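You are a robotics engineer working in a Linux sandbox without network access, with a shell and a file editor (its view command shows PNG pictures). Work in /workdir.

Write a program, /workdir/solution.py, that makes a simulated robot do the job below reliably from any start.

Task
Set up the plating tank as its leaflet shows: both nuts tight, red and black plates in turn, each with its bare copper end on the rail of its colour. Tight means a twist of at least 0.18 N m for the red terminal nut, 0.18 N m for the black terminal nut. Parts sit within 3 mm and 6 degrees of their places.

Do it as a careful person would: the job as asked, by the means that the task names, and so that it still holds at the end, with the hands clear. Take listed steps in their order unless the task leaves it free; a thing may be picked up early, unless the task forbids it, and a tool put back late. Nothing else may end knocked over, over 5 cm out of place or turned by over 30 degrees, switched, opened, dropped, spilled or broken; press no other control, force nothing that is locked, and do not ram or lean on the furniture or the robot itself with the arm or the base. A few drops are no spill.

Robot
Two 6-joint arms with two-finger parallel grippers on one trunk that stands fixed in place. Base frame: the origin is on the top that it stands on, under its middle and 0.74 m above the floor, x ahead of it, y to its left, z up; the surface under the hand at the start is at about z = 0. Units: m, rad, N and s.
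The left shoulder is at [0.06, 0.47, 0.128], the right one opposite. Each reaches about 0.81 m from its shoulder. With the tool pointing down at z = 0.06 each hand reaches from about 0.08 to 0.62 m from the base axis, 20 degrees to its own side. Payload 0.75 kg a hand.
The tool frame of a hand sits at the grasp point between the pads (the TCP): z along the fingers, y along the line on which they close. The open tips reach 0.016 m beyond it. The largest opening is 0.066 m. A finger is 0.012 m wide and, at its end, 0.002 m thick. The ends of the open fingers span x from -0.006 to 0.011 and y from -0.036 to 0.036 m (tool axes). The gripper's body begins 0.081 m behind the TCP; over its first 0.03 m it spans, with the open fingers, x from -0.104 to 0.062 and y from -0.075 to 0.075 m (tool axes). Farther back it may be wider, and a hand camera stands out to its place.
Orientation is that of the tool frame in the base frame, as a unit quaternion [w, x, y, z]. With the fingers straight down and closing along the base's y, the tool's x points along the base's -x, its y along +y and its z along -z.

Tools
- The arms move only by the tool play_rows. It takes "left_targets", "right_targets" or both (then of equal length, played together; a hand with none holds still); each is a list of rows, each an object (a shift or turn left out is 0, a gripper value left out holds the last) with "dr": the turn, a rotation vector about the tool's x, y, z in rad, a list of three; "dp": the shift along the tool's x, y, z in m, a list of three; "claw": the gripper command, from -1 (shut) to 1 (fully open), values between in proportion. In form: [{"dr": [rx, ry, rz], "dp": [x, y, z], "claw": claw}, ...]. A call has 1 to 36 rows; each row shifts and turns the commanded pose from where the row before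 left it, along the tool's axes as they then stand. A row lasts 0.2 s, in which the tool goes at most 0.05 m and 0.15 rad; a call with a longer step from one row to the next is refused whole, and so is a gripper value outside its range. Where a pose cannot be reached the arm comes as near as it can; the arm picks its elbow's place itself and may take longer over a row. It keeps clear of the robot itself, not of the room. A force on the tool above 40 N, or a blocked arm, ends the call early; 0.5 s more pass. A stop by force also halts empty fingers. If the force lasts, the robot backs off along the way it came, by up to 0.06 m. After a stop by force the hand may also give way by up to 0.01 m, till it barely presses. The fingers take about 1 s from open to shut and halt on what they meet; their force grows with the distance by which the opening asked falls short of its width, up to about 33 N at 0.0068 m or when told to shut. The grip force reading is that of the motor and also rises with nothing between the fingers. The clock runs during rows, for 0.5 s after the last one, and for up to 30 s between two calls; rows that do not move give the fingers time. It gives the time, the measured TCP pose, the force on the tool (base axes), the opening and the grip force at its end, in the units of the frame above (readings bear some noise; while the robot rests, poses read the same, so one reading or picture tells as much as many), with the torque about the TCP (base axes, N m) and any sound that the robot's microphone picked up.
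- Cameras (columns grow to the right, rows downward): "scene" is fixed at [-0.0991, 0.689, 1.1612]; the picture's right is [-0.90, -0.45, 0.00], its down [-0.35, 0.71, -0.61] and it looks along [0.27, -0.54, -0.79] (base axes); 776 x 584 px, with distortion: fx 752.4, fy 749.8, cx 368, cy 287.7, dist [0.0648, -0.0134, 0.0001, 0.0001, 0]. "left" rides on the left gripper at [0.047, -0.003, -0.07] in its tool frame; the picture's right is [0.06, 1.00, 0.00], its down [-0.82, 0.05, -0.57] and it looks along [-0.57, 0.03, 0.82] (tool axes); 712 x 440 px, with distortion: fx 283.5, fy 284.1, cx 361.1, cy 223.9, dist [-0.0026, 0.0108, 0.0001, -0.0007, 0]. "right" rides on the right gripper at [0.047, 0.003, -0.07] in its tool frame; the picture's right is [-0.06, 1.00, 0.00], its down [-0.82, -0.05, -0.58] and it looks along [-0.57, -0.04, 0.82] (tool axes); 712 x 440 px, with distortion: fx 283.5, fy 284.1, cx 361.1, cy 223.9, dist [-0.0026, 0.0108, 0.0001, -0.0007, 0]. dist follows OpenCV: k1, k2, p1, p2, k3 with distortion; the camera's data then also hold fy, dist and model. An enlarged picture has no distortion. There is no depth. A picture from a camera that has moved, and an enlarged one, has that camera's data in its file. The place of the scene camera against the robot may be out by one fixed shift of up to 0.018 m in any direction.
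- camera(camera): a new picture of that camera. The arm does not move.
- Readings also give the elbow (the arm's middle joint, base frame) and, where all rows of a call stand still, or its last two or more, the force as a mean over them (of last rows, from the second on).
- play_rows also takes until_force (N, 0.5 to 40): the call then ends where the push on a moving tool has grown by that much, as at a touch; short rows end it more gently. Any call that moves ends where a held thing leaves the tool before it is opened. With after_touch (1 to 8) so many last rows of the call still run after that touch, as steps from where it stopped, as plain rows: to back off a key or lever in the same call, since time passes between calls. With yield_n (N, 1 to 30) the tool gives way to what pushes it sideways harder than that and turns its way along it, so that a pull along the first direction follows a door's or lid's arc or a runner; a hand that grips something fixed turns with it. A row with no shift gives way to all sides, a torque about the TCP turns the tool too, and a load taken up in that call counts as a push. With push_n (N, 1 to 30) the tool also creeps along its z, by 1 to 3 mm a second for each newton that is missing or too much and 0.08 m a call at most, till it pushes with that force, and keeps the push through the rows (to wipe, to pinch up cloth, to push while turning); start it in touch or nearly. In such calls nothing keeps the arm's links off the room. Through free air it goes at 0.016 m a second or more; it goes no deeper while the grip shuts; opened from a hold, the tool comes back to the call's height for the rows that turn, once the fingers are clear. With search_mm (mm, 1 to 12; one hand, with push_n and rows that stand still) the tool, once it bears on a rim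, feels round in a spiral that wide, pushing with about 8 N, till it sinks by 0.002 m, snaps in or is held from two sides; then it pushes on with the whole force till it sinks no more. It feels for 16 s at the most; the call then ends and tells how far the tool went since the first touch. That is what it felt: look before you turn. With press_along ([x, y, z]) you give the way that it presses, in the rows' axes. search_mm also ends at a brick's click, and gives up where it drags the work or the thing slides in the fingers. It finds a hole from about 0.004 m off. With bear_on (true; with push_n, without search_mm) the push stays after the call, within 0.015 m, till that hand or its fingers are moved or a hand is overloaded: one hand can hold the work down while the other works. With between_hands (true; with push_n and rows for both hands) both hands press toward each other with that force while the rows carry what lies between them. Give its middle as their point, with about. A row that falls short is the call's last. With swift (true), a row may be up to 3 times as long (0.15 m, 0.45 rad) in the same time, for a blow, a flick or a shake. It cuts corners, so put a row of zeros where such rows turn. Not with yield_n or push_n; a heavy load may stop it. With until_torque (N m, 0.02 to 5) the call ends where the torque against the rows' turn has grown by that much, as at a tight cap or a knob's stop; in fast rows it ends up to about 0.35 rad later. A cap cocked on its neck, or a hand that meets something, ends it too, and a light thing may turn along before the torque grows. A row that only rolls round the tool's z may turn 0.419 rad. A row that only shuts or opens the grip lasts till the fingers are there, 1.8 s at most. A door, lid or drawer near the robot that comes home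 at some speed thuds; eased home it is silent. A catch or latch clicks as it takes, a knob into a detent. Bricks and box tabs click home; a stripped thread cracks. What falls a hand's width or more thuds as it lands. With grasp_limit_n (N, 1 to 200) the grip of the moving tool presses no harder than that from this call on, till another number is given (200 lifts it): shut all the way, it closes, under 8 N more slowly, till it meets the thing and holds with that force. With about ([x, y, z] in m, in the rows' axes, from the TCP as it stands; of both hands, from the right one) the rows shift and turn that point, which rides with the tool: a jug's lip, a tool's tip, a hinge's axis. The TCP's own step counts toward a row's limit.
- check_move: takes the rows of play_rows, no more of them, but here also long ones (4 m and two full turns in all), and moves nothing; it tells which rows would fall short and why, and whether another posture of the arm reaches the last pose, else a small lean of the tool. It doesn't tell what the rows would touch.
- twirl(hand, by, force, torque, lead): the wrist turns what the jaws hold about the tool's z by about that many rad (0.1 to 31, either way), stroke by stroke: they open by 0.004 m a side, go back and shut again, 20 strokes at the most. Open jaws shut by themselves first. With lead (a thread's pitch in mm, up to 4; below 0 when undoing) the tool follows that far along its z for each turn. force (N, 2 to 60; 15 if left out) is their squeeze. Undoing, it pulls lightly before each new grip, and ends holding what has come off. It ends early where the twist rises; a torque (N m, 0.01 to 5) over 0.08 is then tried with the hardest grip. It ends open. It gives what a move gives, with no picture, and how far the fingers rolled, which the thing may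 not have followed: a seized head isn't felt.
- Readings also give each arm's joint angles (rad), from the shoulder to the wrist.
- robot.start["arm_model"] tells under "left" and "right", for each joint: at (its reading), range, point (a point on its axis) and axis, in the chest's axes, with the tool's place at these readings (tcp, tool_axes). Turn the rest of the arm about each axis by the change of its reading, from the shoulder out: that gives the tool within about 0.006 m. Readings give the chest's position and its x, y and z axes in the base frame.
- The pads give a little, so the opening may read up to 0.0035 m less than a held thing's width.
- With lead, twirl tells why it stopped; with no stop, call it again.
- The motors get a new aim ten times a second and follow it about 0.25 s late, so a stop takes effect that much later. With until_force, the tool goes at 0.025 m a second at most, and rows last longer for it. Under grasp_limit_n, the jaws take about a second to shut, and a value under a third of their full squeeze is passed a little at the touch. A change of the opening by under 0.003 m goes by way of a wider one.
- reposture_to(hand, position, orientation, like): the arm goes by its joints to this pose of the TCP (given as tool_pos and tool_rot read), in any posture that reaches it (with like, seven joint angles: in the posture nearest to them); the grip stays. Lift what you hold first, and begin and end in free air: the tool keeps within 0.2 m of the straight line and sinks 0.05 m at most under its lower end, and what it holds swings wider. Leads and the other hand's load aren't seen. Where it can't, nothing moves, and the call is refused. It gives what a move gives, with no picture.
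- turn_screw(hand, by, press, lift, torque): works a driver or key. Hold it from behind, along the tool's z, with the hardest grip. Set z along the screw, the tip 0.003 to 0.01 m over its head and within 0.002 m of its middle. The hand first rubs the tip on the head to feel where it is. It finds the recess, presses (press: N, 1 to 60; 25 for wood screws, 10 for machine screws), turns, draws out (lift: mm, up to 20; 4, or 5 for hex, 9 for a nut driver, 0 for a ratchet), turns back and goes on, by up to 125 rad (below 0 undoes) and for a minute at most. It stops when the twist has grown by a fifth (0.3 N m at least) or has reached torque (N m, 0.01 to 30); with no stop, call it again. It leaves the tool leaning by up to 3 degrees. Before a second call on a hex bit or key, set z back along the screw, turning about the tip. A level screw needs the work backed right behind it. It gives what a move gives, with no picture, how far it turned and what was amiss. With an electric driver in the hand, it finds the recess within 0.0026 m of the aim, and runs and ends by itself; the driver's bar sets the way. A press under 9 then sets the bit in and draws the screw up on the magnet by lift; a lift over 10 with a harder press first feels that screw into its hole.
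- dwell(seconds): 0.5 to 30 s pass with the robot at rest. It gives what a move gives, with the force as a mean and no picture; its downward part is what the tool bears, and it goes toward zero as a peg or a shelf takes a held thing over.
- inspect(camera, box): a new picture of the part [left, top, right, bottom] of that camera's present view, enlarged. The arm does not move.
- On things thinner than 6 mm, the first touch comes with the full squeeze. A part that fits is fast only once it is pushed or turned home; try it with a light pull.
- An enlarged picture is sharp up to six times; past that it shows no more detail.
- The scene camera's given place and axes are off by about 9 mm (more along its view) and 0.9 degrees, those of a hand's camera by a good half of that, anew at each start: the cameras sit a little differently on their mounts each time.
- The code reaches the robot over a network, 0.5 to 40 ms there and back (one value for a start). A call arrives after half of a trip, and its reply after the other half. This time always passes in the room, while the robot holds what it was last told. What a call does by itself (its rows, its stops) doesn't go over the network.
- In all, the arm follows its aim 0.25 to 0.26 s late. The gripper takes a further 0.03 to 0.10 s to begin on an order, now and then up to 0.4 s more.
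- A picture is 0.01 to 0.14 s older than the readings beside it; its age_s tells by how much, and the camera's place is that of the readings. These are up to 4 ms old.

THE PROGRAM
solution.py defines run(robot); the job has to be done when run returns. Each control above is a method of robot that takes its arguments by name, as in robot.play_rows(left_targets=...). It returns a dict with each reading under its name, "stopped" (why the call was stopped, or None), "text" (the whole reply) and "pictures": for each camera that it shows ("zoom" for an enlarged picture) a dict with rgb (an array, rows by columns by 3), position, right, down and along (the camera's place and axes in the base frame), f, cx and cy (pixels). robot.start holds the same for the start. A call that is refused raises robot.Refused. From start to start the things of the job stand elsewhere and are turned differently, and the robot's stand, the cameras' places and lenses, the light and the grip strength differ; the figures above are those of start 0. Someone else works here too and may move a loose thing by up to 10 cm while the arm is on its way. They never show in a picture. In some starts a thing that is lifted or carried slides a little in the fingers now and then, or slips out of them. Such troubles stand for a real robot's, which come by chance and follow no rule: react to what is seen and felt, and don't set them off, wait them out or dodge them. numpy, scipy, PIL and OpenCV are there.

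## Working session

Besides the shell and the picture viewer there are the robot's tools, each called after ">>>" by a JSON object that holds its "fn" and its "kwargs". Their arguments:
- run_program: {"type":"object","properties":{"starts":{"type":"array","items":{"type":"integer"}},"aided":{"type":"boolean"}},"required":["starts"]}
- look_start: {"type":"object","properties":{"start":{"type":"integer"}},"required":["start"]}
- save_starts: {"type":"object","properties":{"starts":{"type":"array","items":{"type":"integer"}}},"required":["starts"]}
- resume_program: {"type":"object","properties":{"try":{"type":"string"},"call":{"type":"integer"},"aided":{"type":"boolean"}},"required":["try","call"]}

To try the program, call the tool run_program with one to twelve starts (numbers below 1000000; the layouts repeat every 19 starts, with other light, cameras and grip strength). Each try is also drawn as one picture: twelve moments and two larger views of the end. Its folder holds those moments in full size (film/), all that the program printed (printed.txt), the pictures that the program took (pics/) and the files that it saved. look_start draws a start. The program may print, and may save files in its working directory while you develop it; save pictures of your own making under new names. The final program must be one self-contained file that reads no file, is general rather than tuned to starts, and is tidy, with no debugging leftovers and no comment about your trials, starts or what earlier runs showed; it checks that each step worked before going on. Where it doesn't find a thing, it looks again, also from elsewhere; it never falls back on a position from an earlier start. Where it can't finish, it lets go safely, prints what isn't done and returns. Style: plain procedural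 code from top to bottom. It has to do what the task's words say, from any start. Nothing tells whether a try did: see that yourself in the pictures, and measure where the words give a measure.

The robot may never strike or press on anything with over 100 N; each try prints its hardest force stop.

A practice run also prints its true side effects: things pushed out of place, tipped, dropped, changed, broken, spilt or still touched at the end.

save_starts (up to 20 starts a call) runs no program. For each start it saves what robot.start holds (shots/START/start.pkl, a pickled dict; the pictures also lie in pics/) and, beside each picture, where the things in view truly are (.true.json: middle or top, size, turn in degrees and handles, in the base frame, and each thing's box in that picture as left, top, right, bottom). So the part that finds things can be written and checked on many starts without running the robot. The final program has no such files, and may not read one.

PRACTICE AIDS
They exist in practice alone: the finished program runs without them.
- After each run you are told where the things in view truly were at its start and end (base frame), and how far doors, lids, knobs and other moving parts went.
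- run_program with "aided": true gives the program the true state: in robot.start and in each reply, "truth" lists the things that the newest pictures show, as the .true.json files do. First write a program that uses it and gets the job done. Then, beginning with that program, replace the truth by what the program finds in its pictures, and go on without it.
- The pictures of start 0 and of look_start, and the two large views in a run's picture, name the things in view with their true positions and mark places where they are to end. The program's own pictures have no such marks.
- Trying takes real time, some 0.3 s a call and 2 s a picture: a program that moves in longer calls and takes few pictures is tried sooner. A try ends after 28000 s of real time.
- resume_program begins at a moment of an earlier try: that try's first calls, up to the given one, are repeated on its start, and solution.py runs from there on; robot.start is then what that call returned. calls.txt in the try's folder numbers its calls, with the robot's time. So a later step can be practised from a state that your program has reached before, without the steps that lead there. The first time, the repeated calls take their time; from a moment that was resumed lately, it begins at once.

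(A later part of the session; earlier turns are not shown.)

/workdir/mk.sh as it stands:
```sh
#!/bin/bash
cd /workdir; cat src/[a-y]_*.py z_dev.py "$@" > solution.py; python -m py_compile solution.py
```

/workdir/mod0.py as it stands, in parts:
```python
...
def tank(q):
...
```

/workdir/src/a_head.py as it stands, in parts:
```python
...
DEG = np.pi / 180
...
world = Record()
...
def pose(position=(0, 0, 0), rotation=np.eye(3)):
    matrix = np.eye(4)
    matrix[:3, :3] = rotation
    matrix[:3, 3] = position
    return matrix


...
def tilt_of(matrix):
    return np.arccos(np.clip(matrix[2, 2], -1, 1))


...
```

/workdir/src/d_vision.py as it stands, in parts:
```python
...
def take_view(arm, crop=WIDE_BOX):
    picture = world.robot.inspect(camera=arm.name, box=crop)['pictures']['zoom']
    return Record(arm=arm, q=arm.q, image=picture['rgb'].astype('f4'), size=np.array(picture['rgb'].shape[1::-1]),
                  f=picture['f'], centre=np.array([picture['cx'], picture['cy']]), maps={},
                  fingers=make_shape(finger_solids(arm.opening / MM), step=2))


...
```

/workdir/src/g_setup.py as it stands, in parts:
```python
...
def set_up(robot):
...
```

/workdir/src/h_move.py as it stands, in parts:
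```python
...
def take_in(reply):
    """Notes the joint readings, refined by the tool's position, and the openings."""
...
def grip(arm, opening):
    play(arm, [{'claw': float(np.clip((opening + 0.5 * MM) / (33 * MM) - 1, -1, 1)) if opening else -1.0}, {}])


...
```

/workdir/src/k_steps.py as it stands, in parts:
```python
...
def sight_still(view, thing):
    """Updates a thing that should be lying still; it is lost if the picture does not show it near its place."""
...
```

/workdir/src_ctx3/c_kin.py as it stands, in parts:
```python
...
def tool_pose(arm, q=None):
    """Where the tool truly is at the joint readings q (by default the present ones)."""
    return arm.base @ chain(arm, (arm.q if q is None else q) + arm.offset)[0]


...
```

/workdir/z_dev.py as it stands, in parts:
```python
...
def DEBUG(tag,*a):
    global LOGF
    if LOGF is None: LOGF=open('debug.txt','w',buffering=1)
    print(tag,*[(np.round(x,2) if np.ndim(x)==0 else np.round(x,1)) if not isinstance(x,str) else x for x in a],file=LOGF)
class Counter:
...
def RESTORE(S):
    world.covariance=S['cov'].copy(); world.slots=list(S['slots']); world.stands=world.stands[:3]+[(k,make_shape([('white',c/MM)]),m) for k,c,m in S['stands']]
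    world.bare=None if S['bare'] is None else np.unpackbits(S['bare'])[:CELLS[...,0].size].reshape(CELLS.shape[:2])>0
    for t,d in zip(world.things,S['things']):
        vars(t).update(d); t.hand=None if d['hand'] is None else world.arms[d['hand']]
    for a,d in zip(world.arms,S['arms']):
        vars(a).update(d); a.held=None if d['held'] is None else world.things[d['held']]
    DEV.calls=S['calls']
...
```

>>> {"fn": "resume_program", "kwargs": {"try": "017_start5", "call": 267}}

```text
start 5: the program ran to its end; ended at 509 s after 82 calls; force stops 0; side effects: pt nut red is still touched; picture: runs/018_start5/film.png
truly, at the start (base frame, m): plating tank middle [0.19, 0.135, 0.054], turned 168.0 degrees; air sparger middle [0.315, 0.421, 0.069], turned 6.0 degrees; red bus rail middle [0.274, 0.581, 0.012], turned -142.0 degrees; black bus rail middle [0.343, 0.494, 0.023], turned 6.0 degrees; anode plate middle [0.337, -0.017, 0.062], turned -101.0 degrees; cathode plate middle [0.311, -0.142, 0.062], turned -101.0 degrees; anode plate middle [0.33, -0.048, 0.062], turned -101.0 degrees; cathode plate middle [0.305, -0.174, 0.062], turned -101.0 degrees; anode plate middle [0.324, -0.08, 0.062], turned -101.0 degrees; cathode plate middle [0.299, -0.205, 0.062], turned -101.0 degrees; anode plate middle [0.318, -0.111, 0.062], turned -101.0 degrees; immersion heater middle [0.398, 0.357, 0.053], turned -84.0 degrees; stem thermometer middle [0.343, 0.351, 0.053], turned -84.0 degrees; reference probe middle [0.293, 0.346, 0.053], turned -84.0 degrees; red terminal nut middle [0.407, 0.104, 0.009], turned 164.0 degrees; black terminal nut middle [0.409, 0.192, 0.009], turned 142.0 degrees
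truly, at the end (base frame, m): plating tank middle [0.19, 0.135, 0.054], turned 168.0 degrees; air sparger middle [0.19, 0.134, 0.077], turned 168.0 degrees; red bus rail middle [0.18, 0.086, 0.103], turned 168.0 degrees; black bus rail middle [0.2, 0.184, 0.103], turned -12.0 degrees; anode plate middle [0.337, -0.017, 0.062], turned -101.0 degrees; cathode plate middle [0.311, -0.142, 0.062], turned -101.0 degrees; anode plate middle [0.33, -0.048, 0.062], turned -101.0 degrees; cathode plate middle [0.305, -0.174, 0.062], turned -101.0 degrees; anode plate middle [0.324, -0.08, 0.062], turned -101.0 degrees; cathode plate middle [0.299, -0.205, 0.062], turned -101.0 degrees; anode plate middle [0.318, -0.111, 0.062], turned -101.0 degrees; immersion heater middle [0.398, 0.357, 0.053], turned -84.0 degrees; stem thermometer middle [0.343, 0.351, 0.053], turned -84.0 degrees; reference probe middle [0.293, 0.346, 0.053], turned -84.0 degrees; red terminal nut middle [0.077, 0.108, 0.11], turned -8.0 degrees; black terminal nut middle [0.409, 0.192, 0.009], turned 142.0 degrees
```

```bash
cd /workdir && grep -v -E '^(sight|track|view)' runs/018_start5/debug.txt | cut -c1-200
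```

```text
start t 399.1 q5 1.35 tool [104.2  49.9  36.8] F [ 0.5 -6.3  4.9] Tz 30.0 w 24.3 gf 21.1 None 
pre t 400.3 q5 1.35 tool [104.2  49.9  36.8] F [ 0.  -3.   6.3] Tz -20.0 w 24.3 gf 20.7 None 
turn t 401.8 q5 0.36 tool [104.2  50.   36.5] F [ 0.  -2.9  6.5] Tz 180.0 w 24.2 gf 20.6 None 
turn t 403.3 q5 -0.64 tool [104.3  50.   36.4] F [ 0.4 -2.2  6.8] Tz 140.0 w 24.3 gf 20.9 None 
turn t 404.8 q5 -1.63 tool [104.3  50.2  36. ] F [-0.6  3.2  2.1] Tz 170.0 w 24.3 gf 21.6 None 
turn t 406.3 q5 -2.64 tool [104.2  50.1  35.6] F [-0.3 -1.3  5.2] Tz 150.0 w 24.2 gf 21.3 None 
open t 407.5 q5 -2.65 tool [104.   50.5  35.6] F [-1.1  1.1  1.4] Tz 70.0 w 34.3 gf 0.0 None 
back t 411.1 q5 1.3 tool [103.1  51.   35.5] F [ 1.  -3.3  1.7] Tz -160.0 w 34.3 gf 0.1 None 
nut [103.6  50.6  10.9] 1.25
shut t 412.3 q5 1.3 tool [103.   50.   35.7] F [-0.2  5.2  0.1] Tz -180.0 w 24.9 gf 20.8 None 
turn t 413.8 q5 0.32 tool [103.6  50.7  35.5] F [-1.2  0.4  0.7] Tz 130.0 w 25.0 gf 21.1 None 
turn t 415.3 q5 -0.68 tool [104.7  50.6  35.5] F [-0.3 -0.8 -0.5] Tz 170.0 w 25.2 gf 20.8 None 
turn t 416.8 q5 -1.68 tool [105.1  50.3  35.2] F [-1.7 -1.8  3.4] Tz 160.0 w 25.2 gf 21.1 None 
turn t 418.4 q5 -2.69 tool [104.7  49.3  35.3] F [-0.8  1.8  2.5] Tz 130.0 w 25.0 gf 21.0 None 
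open t 419.6 q5 -2.69 tool [104.5  50.5  35.1] F [-0.9 -0.9  0.6] Tz 100.0 w 35.3 gf 0.1 None 
back t 423.1 q5 1.3 tool [104.2  50.7  35. ] F [-0.2 -2.8  0.7] Tz -120.0 w 35.3 gf 0.0 None 
nut [103.9  50.4  10.9] 0.95
shut t 424.3 q5 1.3 tool [104.   49.9  34.9] F [ 1.5 -1.   2.8] Tz -160.0 w 25.0 gf 21.3 None 
turn t 425.9 q5 0.32 tool [104.   50.1  34.9] F [-0.6  3.1  0.1] Tz 120.0 w 24.9 gf 21.0 None 
turn t 427.5 q5 -0.69 tool [104.4  50.2  34.9] F [-1.5  2.6 -0.6] Tz 160.0 w 24.9 gf 21.2 None 
turn t 429.0 q5 -1.69 tool [104.5  50.   34.9] F [-1.1 -1.4  0.6] Tz 190.0 w 24.9 gf 20.9 None 
turn t 430.7 q5 -2.69 tool [104.4  49.7  34.8] F [-0.9  1.4  0.5] Tz 160.0 w 24.6 gf 20.5 None 
open t 431.9 q5 -2.69 tool [104.2  49.4  34.8] F [-0.4  3.2 -1.4] Tz 60.0 w 34.5 gf 0.0 None 
back t 435.4 q5 1.3 tool [103.5  49.5  34.9] F [-0.1  4.2 -0.1] Tz -80.0 w 34.5 gf 0.1 None 
nut [104.   50.3  10.7] 0.89
shut t 436.6 q5 1.3 tool [103.6  49.8  35. ] F [0.5 2.7 0.2] Tz -110.0 w 25.0 gf 20.9 None 
turn t 438.2 q5 0.32 tool [103.8  50.5  35. ] F [0. 4. 0.] Tz 170.0 w 25.0 gf 21.4 None 
turn t 439.7 q5 -0.69 tool [104.4  50.5  34.8] F [-1.5  3.7 -0.2] Tz 190.0 w 25.0 gf 20.5 None 
turn t 441.2 q5 -1.68 tool [104.7  49.9  34.7] F [ 0.2 -1.5  1.8] Tz 150.0 w 25.0 gf 20.4 None 
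turn t 442.7 q5 -2.68 tool [104.5  49.5  34.5] F [-0.4 -0.9  0.5] Tz 130.0 w 24.9 gf 21.1 None 
open t 443.9 q5 -2.69 tool [104.2  50.3  34.5] F [-1.3 -4.4  1. ] Tz 120.0 w 34.6 gf 0.0 None 
back t 447.4 q5 1.3 tool [104.4  49.5  34.5] F [-1.1  0.6  0.5] Tz -130.0 w 34.6 gf 0.1 None 
nut [104.2  50.3  10.4] 0.88
shut t 448.7 q5 1.3 tool [104.2  49.9  34.8] F [ 0.2 -0.5  1.5] Tz -130.0 w 25.2 gf 21.0 None 
turn t 450.2 q5 0.33 tool [104.2  49.7  34.7] F [-0.4  0.3  0.2] Tz 180.0 w 25.2 gf 21.2 None 
turn t 451.7 q5 -0.68 tool [103.9  49.9  34.8] F [-1.1 -2.6  1. ] Tz 150.0 w 24.9 gf 21.6 None 
turn t 453.2 q5 -1.68 tool [103.9  49.9  34.7] F [-0.7 -1.5  1.7] Tz 150.0 w 24.9 gf 21.0 None 
turn t 454.7 q5 -2.68 tool [103.9  50.1  34.7] F [-0.2  0.7  0.8] Tz 130.0 w 24.9 gf 21.3 None 
open t 455.9 q5 -2.69 tool [104.   49.6  34.7] F [-1.   2.8 -1.5] Tz 160.0 w 35.0 gf 0.0 None 
back t 459.4 q5 1.3 tool [103.9  50.   34.8] F [-0.8  2.3 -0.5] Tz -90.0 w 35.0 gf 0.0 None 
nut [104.6  50.2   9.5] 0.98
shut t 460.7 q5 1.31 tool [104.   49.8  34.8] F [-0.1  2.8  0.5] Tz -50.0 w 24.4 gf 21.2 None 
turn t 462.2 q5 0.32 tool [104.1  49.8  34.7] F [-0.3 -0.6  1.2] Tz 200.0 w 24.4 gf 20.6 None 
turn t 463.7 q5 -0.68 tool [104.1  49.8  34.6] F [ 0.  -1.5  1.6] Tz 150.0 w 24.4 gf 21.7 None 
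turn t 465.2 q5 -1.68 tool [104.1  49.8  34.5] F [-1.4  2.1  0.4] Tz 150.0 w 24.4 gf 21.0 None 
turn t 466.8 q5 -2.68 tool [104.1  49.8  34.5] F [ 0.8 -2.1  1.7] Tz 200.0 w 24.3 gf 20.2 None 
open t 468.0 q5 -2.68 tool [103.9  49.9  34.5] F [-0.6  3.2 -0.8] Tz 180.0 w 34.4 gf 0.0 None 
back t 471.5 q5 1.3 tool [103.9  50.   34.6] F [ 0.8  0.2 -0.8] Tz -120.0 w 34.4 gf 0.1 None 
nut [104.5  50.1   9.1] 0.25
shut t 472.7 q5 1.3 tool [103.9  49.8  34.6] F [ 0.   2.9 -0.6] Tz -140.0 w 24.8 gf 21.2 None 
turn t 474.2 q5 0.32 tool [104.   50.   34.6] F [-0.4 -2.5  1.3] Tz 160.0 w 24.8 gf 20.9 None 
turn t 475.7 q5 -0.68 tool [104.2  50.   34.6] F [-1.1  4.3  0.4] Tz 180.0 w 25.1 gf 20.9 None 
turn t 477.2 q5 -1.68 tool [104.3  49.9  34.5] F [-0.1 -1.4  0.6] Tz 170.0 w 24.9 gf 20.8 None 
turn t 478.8 q5 -2.68 tool [104.3  49.6  34.4] F [-0.6 -2.2  1.9] Tz 170.0 w 24.9 gf 21.3 None 
open t 479.9 q5 -2.68 tool [103.8  50.4  34.4] F [-1.4 -3.5  1. ] Tz 100.0 w 35.0 gf 0.1 None 
back t 483.4 q5 1.3 tool [103.8  49.5  34.4] F [0.  0.5 0.1] Tz -130.0 w 35.0 gf 0.0 None 
nut [104.5  50.1   8.8] 0.05
shut t 484.7 q5 1.31 tool [103.8  49.8  34.4] F [0.2 2.6 0.1] Tz -180.0 w 24.7 gf 21.3 None 
turn t 486.2 q5 0.32 tool [103.9  50.2  34.5] F [-0.4  4.9  0.1] Tz 140.0 w 24.2 gf 21.0 None 
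turn t 487.7 q5 -0.68 tool [104.5  50.4  34.5] F [-1.   3.1 -0.4] Tz 170.0 w 24.2 gf 21.1 None 
turn t 489.2 q5 -1.68 tool [104.8  50.   34.5] F [ 0.1 -2.   0.8] Tz 130.0 w 24.2 gf 20.9 None 
turn t 490.8 q5 -2.68 tool [104.5  49.6  34.5] F [-1.6  1.6 -1.2] Tz 170.0 w 24.6 gf 21.2 None 
open t 491.9 q5 -2.68 tool [104.3  50.3  34.5] F [ 0.3 -0.3  0.7] Tz 60.0 w 34.4 gf 0.0 None 
back t 495.4 q5 1.3 tool [104.6  50.4  34.6] F [ 0.7 -0.4 -0.3] Tz -200.0 w 34.4 gf 0.0 None 
nut [104.2  50.3   7.2] 0.52
shut t 496.9 q5 1.3 tool [104.5  49.9  34.5] F [-1.   2.7 -0.2] Tz -150.0 w 24.9 gf 21.0 None 
turn t 498.4 q5 0.32 tool [104.4  49.6  34.4] F [-0.4 -2.7  1.5] Tz 190.0 w 24.8 gf 21.4 None 
turn t 499.9 q5 -0.68 tool [104.2  49.6  34.2] F [-0.8 -1.2  0.4] Tz 160.0 w 25.2 gf 21.2 None 
turn t 501.4 q5 -1.68 tool [104.1  49.8  34.1] F [-0.1 -2.9  0.3] Tz 190.0 w 25.2 gf 21.2 None 
turn t 502.9 q5 -2.68 tool [104.1  50.   34.1] F [ 0.2 -2.   1.5] Tz 150.0 w 25.0 gf 21.0 None 
open t 504.1 q5 -2.68 tool [104.2  49.5  34.1] F [-0.8  2.1 -2.1] Tz 120.0 w 35.1 gf 0.0 None 
back t 507.7 q5 1.31 tool [104.3  49.7  34.2] F [ 0.5  2.3 -0.6] Tz -110.0 w 35.1 gf 0.0 None 
nut [104.3  50.2   6.8] 0.43
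shut t 509.0 q5 1.31 tool [104.2  49.8  34.2] F [-0.1  0.3  1.5] Tz -10.0 w 24.8 gf 20.8 None 
```

```bash
cd /workdir && tail -4 runs/018_start5/calls.txt; ls runs/018_start5/st; cat > z_res.py <<'E'
def resume(robot,run,f):
    c=Counter(robot); c.start=pickle.load(open('/workdir/shots/0/start.pkl','rb')); set_up(c)
    S=pickle.load(open(f'/workdir/runs/{run}/st/{f}.pkl','rb')); RESTORE(S.get('S',S)); take_in(robot.start); DEV.last=robot.start
    return {t.name:t for t in world.things}
def rd(arm,tag):
    r=DEV.last; n=arm.name
    DEBUG(tag,'t',r['t'],'q5',arm.q[5],'lag',(arm.q[5]-arm.aim[5])*1000,'tool',(inv(world.tank.pose)@tool_pose(arm))[:3,3]*1000,'F',np.array(r[n+'_wrist_force']),'Tz',r[n+'_torque'][2]*1000,'w',arm.opening*1000,'gf',r[n+'_finger_force'],str(r.get('stopped')),*[l for l in r['text'].split('\n') if 'sound' in l or 'hear' in l])
E
cat > z_e10.py <<'E'
def run(robot):
    by=resume(robot,'018_start5','v18')
    arm=world.arms[0]; nut=by['red nut']
    rd(arm,'start')
    s=-arm.side
    def roll(to,step=0.3,dz=0,**k):
        n=int(abs(to-arm.aim[5])/step)+1; d=(to-arm.aim[5])*s/n
        r=world.robot.play_rows(**{arm.name+'_targets':[{'dr':[0,0,d],'dp':[0,0,dz*d/2/np.pi]}]*n+[{}]},**k); take_in(r)
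        arm.aim=arm.aim.copy(); arm.aim[5]=to
        return r
    hi=0
    for stroke in range(6):
        for to in np.arange(arm.aim[5]-0.25,-2.85,-0.25):
            r=roll(to,step=0.13,dz=0.001); rd(arm,'turn')
            hi+=r['left_torque'][2]>0.3
            if hi>5: break
        grip(arm,0.034); rd(arm,'open')
        roll(1.3); rd(arm,'back')
        v=take_view(arm)
        sight_still(v,world.tank); sight_still(v,nut)
        DEBUG('nut',nut.pose[:3,3]*1000,tilt_of(nut.pose)/DEG)
        if hi>5: break
        grip(arm,0); rd(arm,'shut')
E
./mk.sh z_res.py z_e10.py
```

```text
346 504.1 s play_rows
347 507.7 s play_rows
348 507.8 s inspect
349 509.0 s play_rows
v1.pkl
v10.pkl
v11.pkl
v12.pkl
v13.pkl
v14.pkl
v15.pkl
v16.pkl
v17.pkl
v18.pkl
v2.pkl
v3.pkl
v4.pkl
v5.pkl
v6.pkl
v7.pkl
v8.pkl
v9.pkl
```

>>> {"fn": "resume_program", "kwargs": {"try": "018_start5", "call": 349}}

```text
start 5: the program crashed; ended at 532 s after 19 calls; force stops 0; side effects: pt nut red is still touched; picture: runs/019_start5/film.png
truly, at the start (base frame, m): plating tank middle [0.19, 0.135, 0.054], turned 168.0 degrees; air sparger middle [0.315, 0.421, 0.069], turned 6.0 degrees; red bus rail middle [0.274, 0.581, 0.012], turned -142.0 degrees; black bus rail middle [0.343, 0.494, 0.023], turned 6.0 degrees; anode plate middle [0.337, -0.017, 0.062], turned -101.0 degrees; cathode plate middle [0.311, -0.142, 0.062], turned -101.0 degrees; anode plate middle [0.33, -0.048, 0.062], turned -101.0 degrees; cathode plate middle [0.305, -0.174, 0.062], turned -101.0 degrees; anode plate middle [0.324, -0.08, 0.062], turned -101.0 degrees; cathode plate middle [0.299, -0.205, 0.062], turned -101.0 degrees; anode plate middle [0.318, -0.111, 0.062], turned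 -101.0 degrees; immersion heater middle [0.398, 0.357, 0.053], turned -84.0 degrees; stem thermometer middle [0.343, 0.351, 0.053], turned -84.0 degrees; reference probe middle [0.293, 0.346, 0.053], turned -84.0 degrees; red terminal nut middle [0.407, 0.104, 0.009], turned 164.0 degrees; black terminal nut middle [0.409, 0.192, 0.009], turned 142.0 degrees
truly, at the end (base frame, m): plating tank middle [0.182, 0.122, 0.067], turned 167.0 degrees; air sparger middle [0.181, 0.113, 0.088], turned 167.0 degrees; red bus rail middle [0.168, 0.062, 0.101], turned 167.0 degrees; black bus rail middle [0.191, 0.156, 0.127], turned -13.0 degrees; anode plate middle [0.337, -0.017, 0.062], turned -101.0 degrees; cathode plate middle [0.311, -0.142, 0.062], turned -101.0 degrees; anode plate middle [0.33, -0.048, 0.062], turned -101.0 degrees; cathode plate middle [0.305, -0.174, 0.062], turned -101.0 degrees; anode plate middle [0.324, -0.08, 0.062], turned -101.0 degrees; cathode plate middle [0.299, -0.205, 0.062], turned -101.0 degrees; anode plate middle [0.318, -0.111, 0.062], turned -101.0 degrees; immersion heater middle [0.398, 0.357, 0.053], turned -84.0 degrees; stem thermometer middle [0.343, 0.351, 0.053], turned -84.0 degrees; reference probe middle [0.293, 0.346, 0.053], turned -84.0 degrees; red terminal nut middle [0.066, 0.085, 0.107], turned -149.0 degrees; black terminal nut middle [0.409, 0.192, 0.009], turned 142.0 degrees
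Traceback (most recent call last):
  File "solution.py", line 1532, in run
    sight_still(v,world.tank); sight_still(v,nut)
    ~~~~~~~~~~~^^^^^^^^^^^^^^
  File "solution.py", line 1274, in sight_still
    raise Trouble(f'the {thing.name} is not where it was')
<run_path>.Trouble: the tank is not where it was
```

```bash
cd /workdir && grep -v -E '^(sight|track|view)' runs/019_start5/debug.txt | cut -c1-200
```

```text
start t 508.7 q5 1.31 lag 14.0 tool [104.   49.7  34.4] F [ 0.4  3.2 -0.4] Tz -140.0 w 25.0 gf 20.7 None
turn t 510.4 q5 1.07 lag 18.0 tool [103.9  49.8  34.4] F [-0.7 -1.4  1.7] Tz 120.0 w 25.0 gf 21.4 None
turn t 511.5 q5 0.82 lag 19.0 tool [103.9  49.9  34.4] F [-0.9  4.5 -0.9] Tz 140.0 w 24.8 gf 21.2 None
turn t 512.6 q5 0.57 lag 19.0 tool [104.   50.   34.4] F [-0.5  3.9 -0.3] Tz 90.0 w 24.8 gf 20.6 None
turn t 513.7 q5 0.33 lag 26.0 tool [104.1  50.1  34.4] F [-0.2  4.1  0.6] Tz 180.0 w 24.8 gf 21.6 None
turn t 514.9 q5 0.08 lag 25.0 tool [104.3  50.1  34.4] F [-0.6  3.3  0. ] Tz 160.0 w 24.8 gf 21.3 None
turn t 516.0 q5 -0.18 lag 17.0 tool [104.4  50.2  34.5] F [-1.1  3.  -0.2] Tz 150.0 w 24.8 gf 21.2 None
turn t 517.1 q5 -0.43 lag 22.0 tool [104.3  50.3  34.2] F [-0.5 -2.3  1.3] Tz 190.0 w 24.8 gf 21.4 None
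turn t 518.2 q5 -0.68 lag 25.0 tool [104.4  50.2  34.2] F [-0.2 -2.2  1.5] Tz 280.0 w 24.8 gf 21.0 None
turn t 519.3 q5 -0.92 lag 27.0 tool [104.7  50.3  34.2] F [-0.6 -3.1  0.4] Tz 260.0 w 24.3 gf 20.6 None
turn t 520.5 q5 -1.17 lag 29.0 tool [104.4  50.   34.2] F [-1.4 -2.   1.9] Tz 390.0 w 24.1 gf 20.5 None
turn t 521.6 q5 -1.42 lag 35.0 tool [103.3  49.1  34.4] F [-0.6 -2.4  1.9] Tz 400.0 w 24.6 gf 21.1 None
turn t 522.7 q5 -1.67 lag 28.0 tool [100.   49.1  34.4] F [ 0.8 -0.9 -0.9] Tz 290.0 w 24.0 gf 20.7 None
turn t 523.8 q5 -1.92 lag 28.0 tool [97.8 49.8 34.4] F [ 1.8  0.2 -0.5] Tz 210.0 w 22.8 gf 20.7 None
turn t 525.0 q5 -2.18 lag 17.0 tool [97.5 50.4 34.6] F [ 2.2 -0.7  0.2] Tz 20.0 w 19.0 gf 21.0 None
STOP play_rows 363 t: 526.2
left_tool_pos: [0.0818, 0.1078, 0.1297]
left_tool_rot: [0.017, 0.925, -0.38, 0.01]
left_wrist_force: [-0.2, 3.1, -2.7]
left_torque: [-0.13, 0.06, -0.09]
left_gripper_width: 0.0001
left_finger_force: 16.8
left_joint angles: [1.513, 0.038, 0.0, 1.859, -0.003, 1.206, -2.409]
left_elbow: [0.064
turn t 526.2 q5 -2.41 lag 41.0 tool [95.8 49.4 35. ] F [-0.2  3.1 -2.7] Tz -90.0 w 0.1 gf 16.8 stopped in row 3 (left hand): the held thing left the tool; the commanded pose is now the measured one
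turn t 527.3 q5 -2.64 lag 59.0 tool [95.3 49.1 35.1] F [-0.4  2.9 -1.7] Tz 120.0 w 0.1 gf 16.5 None
open t 528.8 q5 -2.64 lag 58.0 tool [94.4 49.  35.3] F [0.5 2.7 0. ] Tz 110.0 w 35.0 gf 0.1 None
back t 532.4 q5 1.35 lag 47.0 tool [95.  47.  35.5] F [0.9 1.7 2.2] Tz -140.0 w 33.8 gf 0.0 None
```

View /workdir/runs/019_start5/film.png

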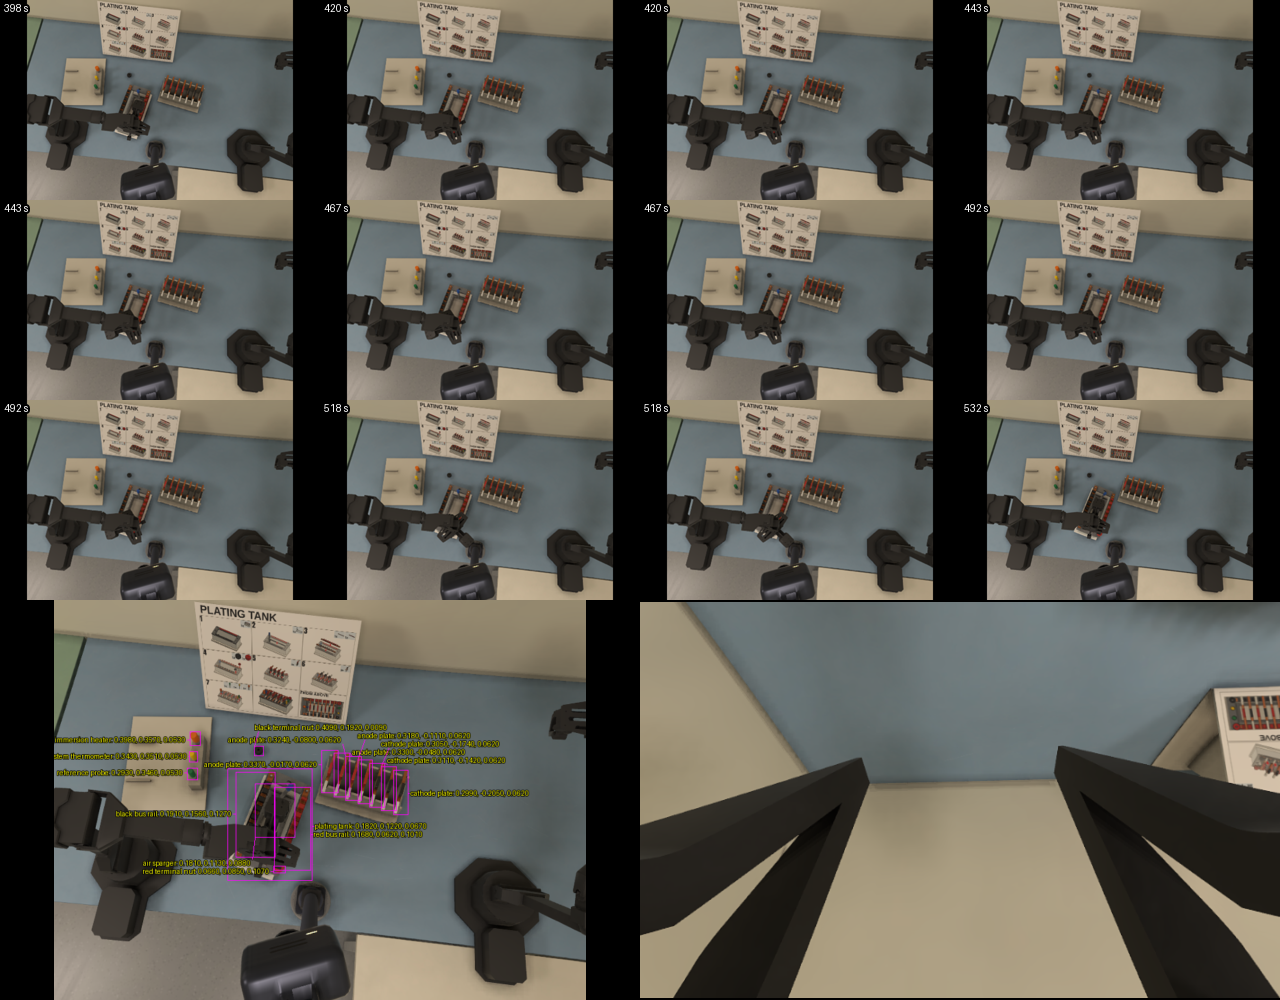

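```bash
cd /workdir && cat > z_e10.py <<'E'
def run(robot):
    by=resume(robot,'018_start5','v18')
    arm=world.arms[0]; nut=by['red nut']
    s=-arm.side
    def tr():
        r=world.robot.camera(camera='left')
        T={x['name']:x for x in r['truth']}
        DEBUG('truth',str({k[:8]:(T[k].get('centre'),T[k].get('turn',T[k].get('yaw_deg',T[k]))) for k in ('red terminal nut','plating tank') if k in T})[:400])
    def roll(by,step=0.3,hold=1,**k):
        n=int(abs(by)/step)+1; d=by/n
        r=world.robot.play_rows(**{arm.name+'_targets':[{'dr':[0,0,d]}]*n+[{}]*hold},**k); take_in(r)
        arm.aim=arm.aim.copy(); arm.aim[5]+=by*s
        if r['stopped']: arm.aim=arm.q.copy()
        return r
    def mean(n=6):
        v=[world.robot.play_rows(left_targets=[{}])['left_torque'][2] for _ in range(n)]
        DEBUG('still',np.array(v)*1000,np.mean(v)*1000)
    rd(arm,'start'); tr()
    roll(0.8); rd(arm,'free'); mean(); tr()
    r=roll(2.0,until_torque=0.08); rd(arm,'fast'); DEBUG('text',r['text'][-300:]); mean(); tr()
    for k in range(3):
        grip(arm,0.034); rd(arm,'open'); roll(-0.5); rd(arm,'back'); mean(3); roll(0.1); rd(arm,'fwd'); mean(); grip(arm,0); rd(arm,'shut'); tr()
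        p=tool_pose(arm)[:3,3]
        for j in range(6):
            roll(0.07,hold=0); rd(arm,'step'); mean(4); tr()
            if norm(tool_pose(arm)[:3,3]-p)>0.002: break
    grip(arm,0.034); tr()
E
./mk.sh z_res.py z_e10.py
```

```text
(no output)
```

>>> {"fn": "resume_program", "kwargs": {"try": "018_start5", "call": 349, "aided": true}}

```text
start 5: the program ran to its end; ended at 621 s after 169 calls; force stops 0; side effects: none; picture: runs/020_start5/film.png
truly, at the start (base frame, m): plating tank middle [0.19, 0.135, 0.054], turned 168.0 degrees; air sparger middle [0.315, 0.421, 0.069], turned 6.0 degrees; red bus rail middle [0.274, 0.581, 0.012], turned -142.0 degrees; black bus rail middle [0.343, 0.494, 0.023], turned 6.0 degrees; anode plate middle [0.337, -0.017, 0.062], turned -101.0 degrees; cathode plate middle [0.311, -0.142, 0.062], turned -101.0 degrees; anode plate middle [0.33, -0.048, 0.062], turned -101.0 degrees; cathode plate middle [0.305, -0.174, 0.062], turned -101.0 degrees; anode plate middle [0.324, -0.08, 0.062], turned -101.0 degrees; cathode plate middle [0.299, -0.205, 0.062], turned -101.0 degrees; anode plate middle [0.318, -0.111, 0.062], turned -101.0 degrees; immersion heater middle [0.398, 0.357, 0.053], turned -84.0 degrees; stem thermometer middle [0.343, 0.351, 0.053], turned -84.0 degrees; reference probe middle [0.293, 0.346, 0.053], turned -84.0 degrees; red terminal nut middle [0.407, 0.104, 0.009], turned 164.0 degrees; black terminal nut middle [0.409, 0.192, 0.009], turned 142.0 degrees
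truly, at the end (base frame, m): plating tank middle [0.19, 0.135, 0.054], turned 168.0 degrees; air sparger middle [0.19, 0.134, 0.077], turned 168.0 degrees; red bus rail middle [0.18, 0.086, 0.103], turned 168.0 degrees; black bus rail middle [0.2, 0.184, 0.103], turned -12.0 degrees; anode plate middle [0.337, -0.017, 0.062], turned -101.0 degrees; cathode plate middle [0.311, -0.142, 0.062], turned -101.0 degrees; anode plate middle [0.33, -0.048, 0.062], turned -101.0 degrees; cathode plate middle [0.305, -0.174, 0.062], turned -101.0 degrees; anode plate middle [0.324, -0.08, 0.062], turned -101.0 degrees; cathode plate middle [0.299, -0.205, 0.062], turned -101.0 degrees; anode plate middle [0.318, -0.111, 0.062], turned -101.0 degrees; immersion heater middle [0.398, 0.357, 0.053], turned -84.0 degrees; stem thermometer middle [0.343, 0.351, 0.053], turned -84.0 degrees; reference probe middle [0.293, 0.346, 0.053], turned -84.0 degrees; red terminal nut middle [0.077, 0.108, 0.109], turned -152.0 degrees; black terminal nut middle [0.409, 0.192, 0.009], turned 142.0 degrees
```

```bash
cd /workdir && grep -v -E '^(sight|track|view|left_|right_|chest)' runs/020_start5/debug.txt | cut -c1-260 | head -120
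```

```text
start t 508.7 q5 1.31 lag 14.0 tool [104.   49.7  34.4] F [ 0.4  3.2 -0.4] Tz -140.0 w 25.0 gf 20.7 None
truth {'red term': ([0.077, 0.108, 0.11], {'name': 'red terminal nut', 'centre': [0.077, 0.108, 0.11], 'size': [0.026, 0.026, 0.017], 'yaw': -10.0, 'tilt': 0, 'foot_top_z': [0.101, 0.118]}), 'plating ': ([0.19, 0.135, 0.054], {'name': 'plating tank', 'centre':
free t 510.5 q5 0.52 lag 25.0 tool [104.   50.   34.4] F [ 0.4 -2.1  1. ] Tz 170.0 w 25.1 gf 21.1 None
still [160. 180. 160. 180. 200. 190.] 178.33
truth {'red term': ([0.077, 0.108, 0.11], {'name': 'red terminal nut', 'centre': [0.077, 0.108, 0.11], 'size': [0.026, 0.026, 0.017], 'yaw': -55.0, 'tilt': 0, 'foot_top_z': [0.101, 0.118]}), 'plating ': ([0.19, 0.135, 0.054], {'name': 'plating tank', 'centre':
fast t 517.4 q5 -1.47 lag 30.0 tool [102.5  48.9  34.4] F [-1.   2.5 -0.4] Tz 290.0 w 25.1 gf 20.9 None
text 
left joints allow a turn about the tool's z of: [1.571, -4.538]
still [300. 240. 280. 270. 290. 260.] 273.33
truth {'red term': ([0.077, 0.108, 0.109], {'name': 'red terminal nut', 'centre': [0.077, 0.108, 0.109], 'size': [0.026, 0.026, 0.017], 'yaw': -147.0, 'tilt': 0, 'foot_top_z': [0.101, 0.118]}), 'plating ': ([0.19, 0.135, 0.054], {'name': 'plating tank', 'centr
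open t 522.8 q5 -1.48 lag 18.0 tool [102.   49.6  34.7] F [0.5 0.2 0.2] Tz 130.0 w 35.1 gf 0.0 None
back t 524.0 q5 -1.0 lag 5.0 tool [102.4  49.2  34.7] F [ 1.3  1.5 -1. ] Tz -190.0 w 35.1 gf 0.0 None
still [-120. -150. -150.] -140.0
fwd t 527.0 q5 -1.08 lag 20.0 tool [102.3  49.7  34.8] F [ 0.5  0.9 -0.4] Tz 130.0 w 35.1 gf 0.0 None
still [140. 100. 110. 120. 100. 180.] 125.0
shut t 532.5 q5 -1.09 lag 14.0 tool [103.2  48.9  34.5] F [0.1 3.4 0.7] Tz 50.0 w 24.6 gf 21.1 None
truth {'red term': ([0.077, 0.108, 0.109], {'name': 'red terminal nut', 'centre': [0.077, 0.108, 0.109], 'size': [0.026, 0.026, 0.017], 'yaw': -147.0, 'tilt': 0, 'foot_top_z': [0.101, 0.118]}), 'plating ': ([0.19, 0.135, 0.054], {'name': 'plating tank', 'centr
step t 533.2 q5 -1.14 lag 25.0 tool [103.1  49.   34.5] F [-0.1  1.6  1.1] Tz 260.0 w 24.5 gf 20.8 None
still [180. 140. 140.  80.] 135.0
truth {'red term': ([0.077, 0.108, 0.109], {'name': 'red terminal nut', 'centre': [0.077, 0.108, 0.109], 'size': [0.026, 0.026, 0.017], 'yaw': -147.0, 'tilt': 0, 'foot_top_z': [0.101, 0.118]}), 'plating ': ([0.19, 0.135, 0.054], {'name': 'plating tank', 'centr
step t 536.8 q5 -1.21 lag 30.0 tool [103.2  49.1  34.4] F [-0.7  1.9  1.6] Tz 240.0 w 24.4 gf 20.9 None
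still [230. 230. 210. 200.] 217.5
truth {'red term': ([0.077, 0.108, 0.109], {'name': 'red terminal nut', 'centre': [0.077, 0.108, 0.109], 'size': [0.026, 0.026, 0.017], 'yaw': -147.0, 'tilt': 0, 'foot_top_z': [0.101, 0.118]}), 'plating ': ([0.19, 0.135, 0.054], {'name': 'plating tank', 'centr
step t 540.5 q5 -1.28 lag 32.0 tool [103.8  49.6  34.3] F [-0.9  2.1  0.7] Tz 370.0 w 24.4 gf 21.4 None
still [270. 280. 230. 280.] 265.0
truth {'red term': ([0.077, 0.108, 0.109], {'name': 'red terminal nut', 'centre': [0.077, 0.108, 0.109], 'size': [0.026, 0.026, 0.017], 'yaw': -147.0, 'tilt': 0, 'foot_top_z': [0.101, 0.118]}), 'plating ': ([0.19, 0.135, 0.054], {'name': 'plating tank', 'centr
step t 544.1 q5 -1.34 lag 40.0 tool [104.   49.7  34.3] F [-1.4 -3.4  2.3] Tz 490.0 w 24.7 gf 21.0 None
still [360. 340. 340. 310.] 337.5
truth {'red term': ([0.077, 0.108, 0.109], {'name': 'red terminal nut', 'centre': [0.077, 0.108, 0.109], 'size': [0.026, 0.026, 0.017], 'yaw': -148.0, 'tilt': 0, 'foot_top_z': [0.101, 0.118]}), 'plating ': ([0.19, 0.135, 0.054], {'name': 'plating tank', 'centr
step t 547.7 q5 -1.42 lag 29.0 tool [103.1  49.3  34.5] F [-0.3 -2.3  2. ] Tz 390.0 w 24.7 gf 21.2 None
still [340. 270. 280. 260.] 287.5
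truth {'red term': ([0.077, 0.108, 0.109], {'name': 'red terminal nut', 'centre': [0.077, 0.108, 0.109], 'size': [0.026, 0.026, 0.017], 'yaw': -148.0, 'tilt': 0, 'foot_top_z': [0.101, 0.118]}), 'plating ': ([0.19, 0.135, 0.054], {'name': 'plating tank', 'centr
step t 551.3 q5 -1.49 lag 28.0 tool [102.5  48.9  34.5] F [-1.9  5.9  0.5] Tz 360.0 w 25.1 gf 20.9 None
still [310. 260. 210. 230.] 252.5
truth {'red term': ([0.077, 0.108, 0.109], {'name': 'red terminal nut', 'centre': [0.077, 0.108, 0.109], 'size': [0.026, 0.026, 0.017], 'yaw': -149.0, 'tilt': 0, 'foot_top_z': [0.101, 0.118]}), 'plating ': ([0.19, 0.135, 0.054], {'name': 'plating tank', 'centr
open t 555.3 q5 -1.5 lag 23.0 tool [102.3  49.2  34.6] F [ 0.3  0.7 -0.3] Tz 130.0 w 34.8 gf 0.0 None
back t 556.5 q5 -1.02 lag 2.0 tool [102.4  48.8  34.6] F [ 0.6  2.8 -0.6] Tz -120.0 w 34.8 gf 0.1 None
still [-110. -130. -140.] -126.67
fwd t 559.5 q5 -1.1 lag 19.0 tool [102.   49.9  34.8] F [ 0.1 -1.6  0.7] Tz 120.0 w 34.8 gf 0.0 None
still [130. 120. 100.  70. 140.  80.] 106.67
shut t 565.0 q5 -1.1 lag 15.0 tool [102.8  48.9  34.5] F [-0.2  3.1  0.3] Tz 40.0 w 24.7 gf 21.8 None
truth {'red term': ([0.077, 0.108, 0.109], {'name': 'red terminal nut', 'centre': [0.077, 0.108, 0.109], 'size': [0.026, 0.026, 0.017], 'yaw': -149.0, 'tilt': 0, 'foot_top_z': [0.101, 0.118]}), 'plating ': ([0.19, 0.135, 0.054], {'name': 'plating tank', 'centr
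step t 565.7 q5 -1.16 lag 26.0 tool [102.3  48.6  34.5] F [0.5 0.7 0.6] Tz 250.0 w 24.5 gf 21.0 None
still [190. 110. 200. 140.] 160.0
truth {'red term': ([0.077, 0.108, 0.109], {'name': 'red terminal nut', 'centre': [0.077, 0.108, 0.109], 'size': [0.026, 0.026, 0.017], 'yaw': -149.0, 'tilt': 0, 'foot_top_z': [0.101, 0.118]}), 'plating ': ([0.19, 0.135, 0.054], {'name': 'plating tank', 'centr
step t 569.3 q5 -1.23 lag 28.0 tool [102.3  48.8  34.5] F [-0.8  1.1  0.9] Tz 310.0 w 24.4 gf 20.9 None
still [240. 240. 170. 150.] 200.0
truth {'red term': ([0.077, 0.108, 0.109], {'name': 'red terminal nut', 'centre': [0.077, 0.108, 0.109], 'size': [0.026, 0.026, 0.017], 'yaw': -149.0, 'tilt': 0, 'foot_top_z': [0.101, 0.118]}), 'plating ': ([0.19, 0.135, 0.054], {'name': 'plating tank', 'centr
step t 573.0 q5 -1.3 lag 28.0 tool [102.8  49.2  34.7] F [-1.5  1.9  0. ] Tz 320.0 w 24.4 gf 20.9 None
still [270. 250. 240. 260.] 255.0
truth {'red term': ([0.077, 0.108, 0.109], {'name': 'red terminal nut', 'centre': [0.077, 0.108, 0.109], 'size': [0.026, 0.026, 0.017], 'yaw': -149.0, 'tilt': 0, 'foot_top_z': [0.101, 0.118]}), 'plating ': ([0.19, 0.135, 0.054], {'name': 'plating tank', 'centr
step t 576.6 q5 -1.36 lag 35.0 tool [103.   49.2  34.7] F [-0.5  0.5  1.1] Tz 460.0 w 24.4 gf 21.1 None
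still [350. 310. 300. 290.] 312.5
truth {'red term': ([0.077, 0.108, 0.109], {'name': 'red terminal nut', 'centre': [0.077, 0.108, 0.109], 'size': [0.026, 0.026, 0.017], 'yaw': -149.0, 'tilt': 0, 'foot_top_z': [0.101, 0.118]}), 'plating ': ([0.19, 0.135, 0.054], {'name': 'plating tank', 'centr
step t 580.2 q5 -1.44 lag 34.0 tool [102.4  49.1  34.7] F [-1.6  1.5  1.7] Tz 430.0 w 24.7 gf 21.1 None
still [320. 270. 290. 260.] 285.0
truth {'red term': ([0.077, 0.108, 0.109], {'name': 'red terminal nut', 'centre': [0.077, 0.108, 0.109], 'size': [0.026, 0.026, 0.017], 'yaw': -150.0, 'tilt': 0, 'foot_top_z': [0.101, 0.118]}), 'plating ': ([0.19, 0.135, 0.054], {'name': 'plating tank', 'centr
step t 583.9 q5 -1.51 lag 32.0 tool [101.5  49.   34.4] F [ 0.2 -2.7  2.3] Tz 410.0 w 24.4 gf 21.4 None
still [320. 280. 260. 270.] 282.5
truth {'red term': ([0.077, 0.108, 0.109], {'name': 'red terminal nut', 'centre': [0.077, 0.108, 0.109], 'size': [0.026, 0.026, 0.017], 'yaw': -150.0, 'tilt': 0, 'foot_top_z': [0.101, 0.118]}), 'plating ': ([0.19, 0.135, 0.054], {'name': 'plating tank', 'centr
open t 588.0 q5 -1.52 lag 22.0 tool [101.5  48.6  34.5] F [ 0.2  3.5 -1.5] Tz 110.0 w 34.5 gf 0.1 None
back t 589.1 q5 -1.03 lag 9.0 tool [101.7  49.3  34.5] F [ 1.2  2.  -0.5] Tz -100.0 w 34.5 gf 0.1 None
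still [-100. -160. -120.] -126.67
fwd t 592.2 q5 -1.12 lag 19.0 tool [102.1  49.9  34.8] F [ 0.1 -0.4  0.3] Tz 120.0 w 34.5 gf 0.2 None
still [60. 40. 40. 60. 20. 50.] 45.0
shut t 597.8 q5 -1.12 lag 16.0 tool [103.   49.   34.8] F [ 0.4  2.9 -0.1] Tz 60.0 w 24.8 gf 20.9 None
truth {'red term': ([0.077, 0.108, 0.109], {'name': 'red terminal nut', 'centre': [0.077, 0.108, 0.109], 'size': [0.026, 0.026, 0.017], 'yaw': -150.0, 'tilt': 0, 'foot_top_z': [0.101, 0.118]}), 'plating ': ([0.19, 0.135, 0.054], {'name': 'plating tank', 'centr
step t 598.6 q5 -1.18 lag 25.0 tool [102.7  49.1  34.8] F [ 0.5 -4.   4.4] Tz 290.0 w 24.7 gf 20.8 None
still [190. 190. 160. 160.] 175.0
truth {'red term': ([0.077, 0.108, 0.109], {'name': 'red terminal nut', 'centre': [0.077, 0.108, 0.109], 'size': [0.026, 0.026, 0.017], 'yaw': -150.0, 'tilt': 0, 'foot_top_z': [0.101, 0.118]}), 'plating ': ([0.19, 0.135, 0.054], {'name': 'plating tank', 'centr
step t 602.2 q5 -1.25 lag 25.0 tool [102.8  49.3  34.8] F [-0.9 -2.6  4.2] Tz 270.0 w 24.5 gf 20.8 None
still [250. 210. 220. 190.] 217.5
truth {'red term': ([0.077, 0.108, 0.109], {'name': 'red terminal nut', 'centre': [0.077, 0.108, 0.109], 'size': [0.026, 0.026, 0.017], 'yaw': -150.0, 'tilt': 0, 'foot_top_z': [0.101, 0.118]}), 'plating ': ([0.19, 0.135, 0.054], {'name': 'plating tank', 'centr
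step t 605.8 q5 -1.32 lag 31.0 tool [102.8  49.2  34.7] F [-0.4  2.8 -0.1] Tz 340.0 w 24.1 gf 21.4 None
still [280. 240. 270. 270.] 265.0
truth {'red term': ([0.077, 0.108, 0.109], {'name': 'red terminal nut', 'centre': [0.077, 0.108, 0.109], 'size': [0.026, 0.026, 0.017], 'yaw': -150.0, 'tilt': 0, 'foot_top_z': [0.101, 0.118]}), 'plating ': ([0.19, 0.135, 0.054], {'name': 'plating tank', 'centr
step t 609.5 q5 -1.39 lag 31.0 tool [102.8  49.3  34.7] F [-1.5  3.2  0.3] Tz 380.0 w 24.1 gf 21.0 None
still [300. 290. 270. 230.] 272.5
truth {'red term': ([0.077, 0.108, 0.109], {'name': 'red terminal nut', 'centre': [0.077, 0.108, 0.109], 'size': [0.026, 0.026, 0.017], 'yaw': -151.0, 'tilt': 0, 'foot_top_z': [0.101, 0.118]}), 'plating ': ([0.19, 0.135, 0.054], {'name': 'plating tank', 'centr
step t 613.1 q5 -1.46 lag 29.0 tool [102.4  49.2  34.7] F [-0.3 -1.9  5. ] Tz 410.0 w 24.1 gf 21.0 None
still [310. 250. 260. 240.] 265.0
truth {'red term': ([0.077, 0.108, 0.109], {'name': 'red terminal nut', 'centre': [0.077, 0.108, 0.109], 'size': [0.026, 0.026, 0.017], 'yaw': -151.0, 'tilt': 0, 'foot_top_z': [0.101, 0.118]}), 'plating ': ([0.19, 0.135, 0.054], {'name': 'plating tank', 'centr
step t 616.7 q5 -1.53 lag 28.0 tool [101.8  49.4  34.9] F [0.1 2.7 0.2] Tz 410.0 w 24.3 gf 21.6 None
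still [270. 280. 280. 300.] 282.5
truth {'red term': ([0.077, 0.108, 0.109], {'name': 'red terminal nut', 'centre': [0.077, 0.108, 0.109], 'size': [0.026, 0.026, 0.017], 'yaw': -152.0, 'tilt': 0, 'foot_top_z': [0.101, 0.118]}), 'plating ': ([0.19, 0.135, 0.054], {'name': 'plating tank', 'centr
truth {'red term': ([0.077, 0.108, 0.109], {'name': 'red terminal nut', 'centre': [0.077, 0.108, 0.109], 'size': [0.026, 0.026, 0.017], 'yaw': -152.0, 'tilt': 0, 'foot_top_z': [0.101, 0.118]}), 'plating ': ([0.19, 0.135, 0.054], {'name': 'plating tank', 'centr
```

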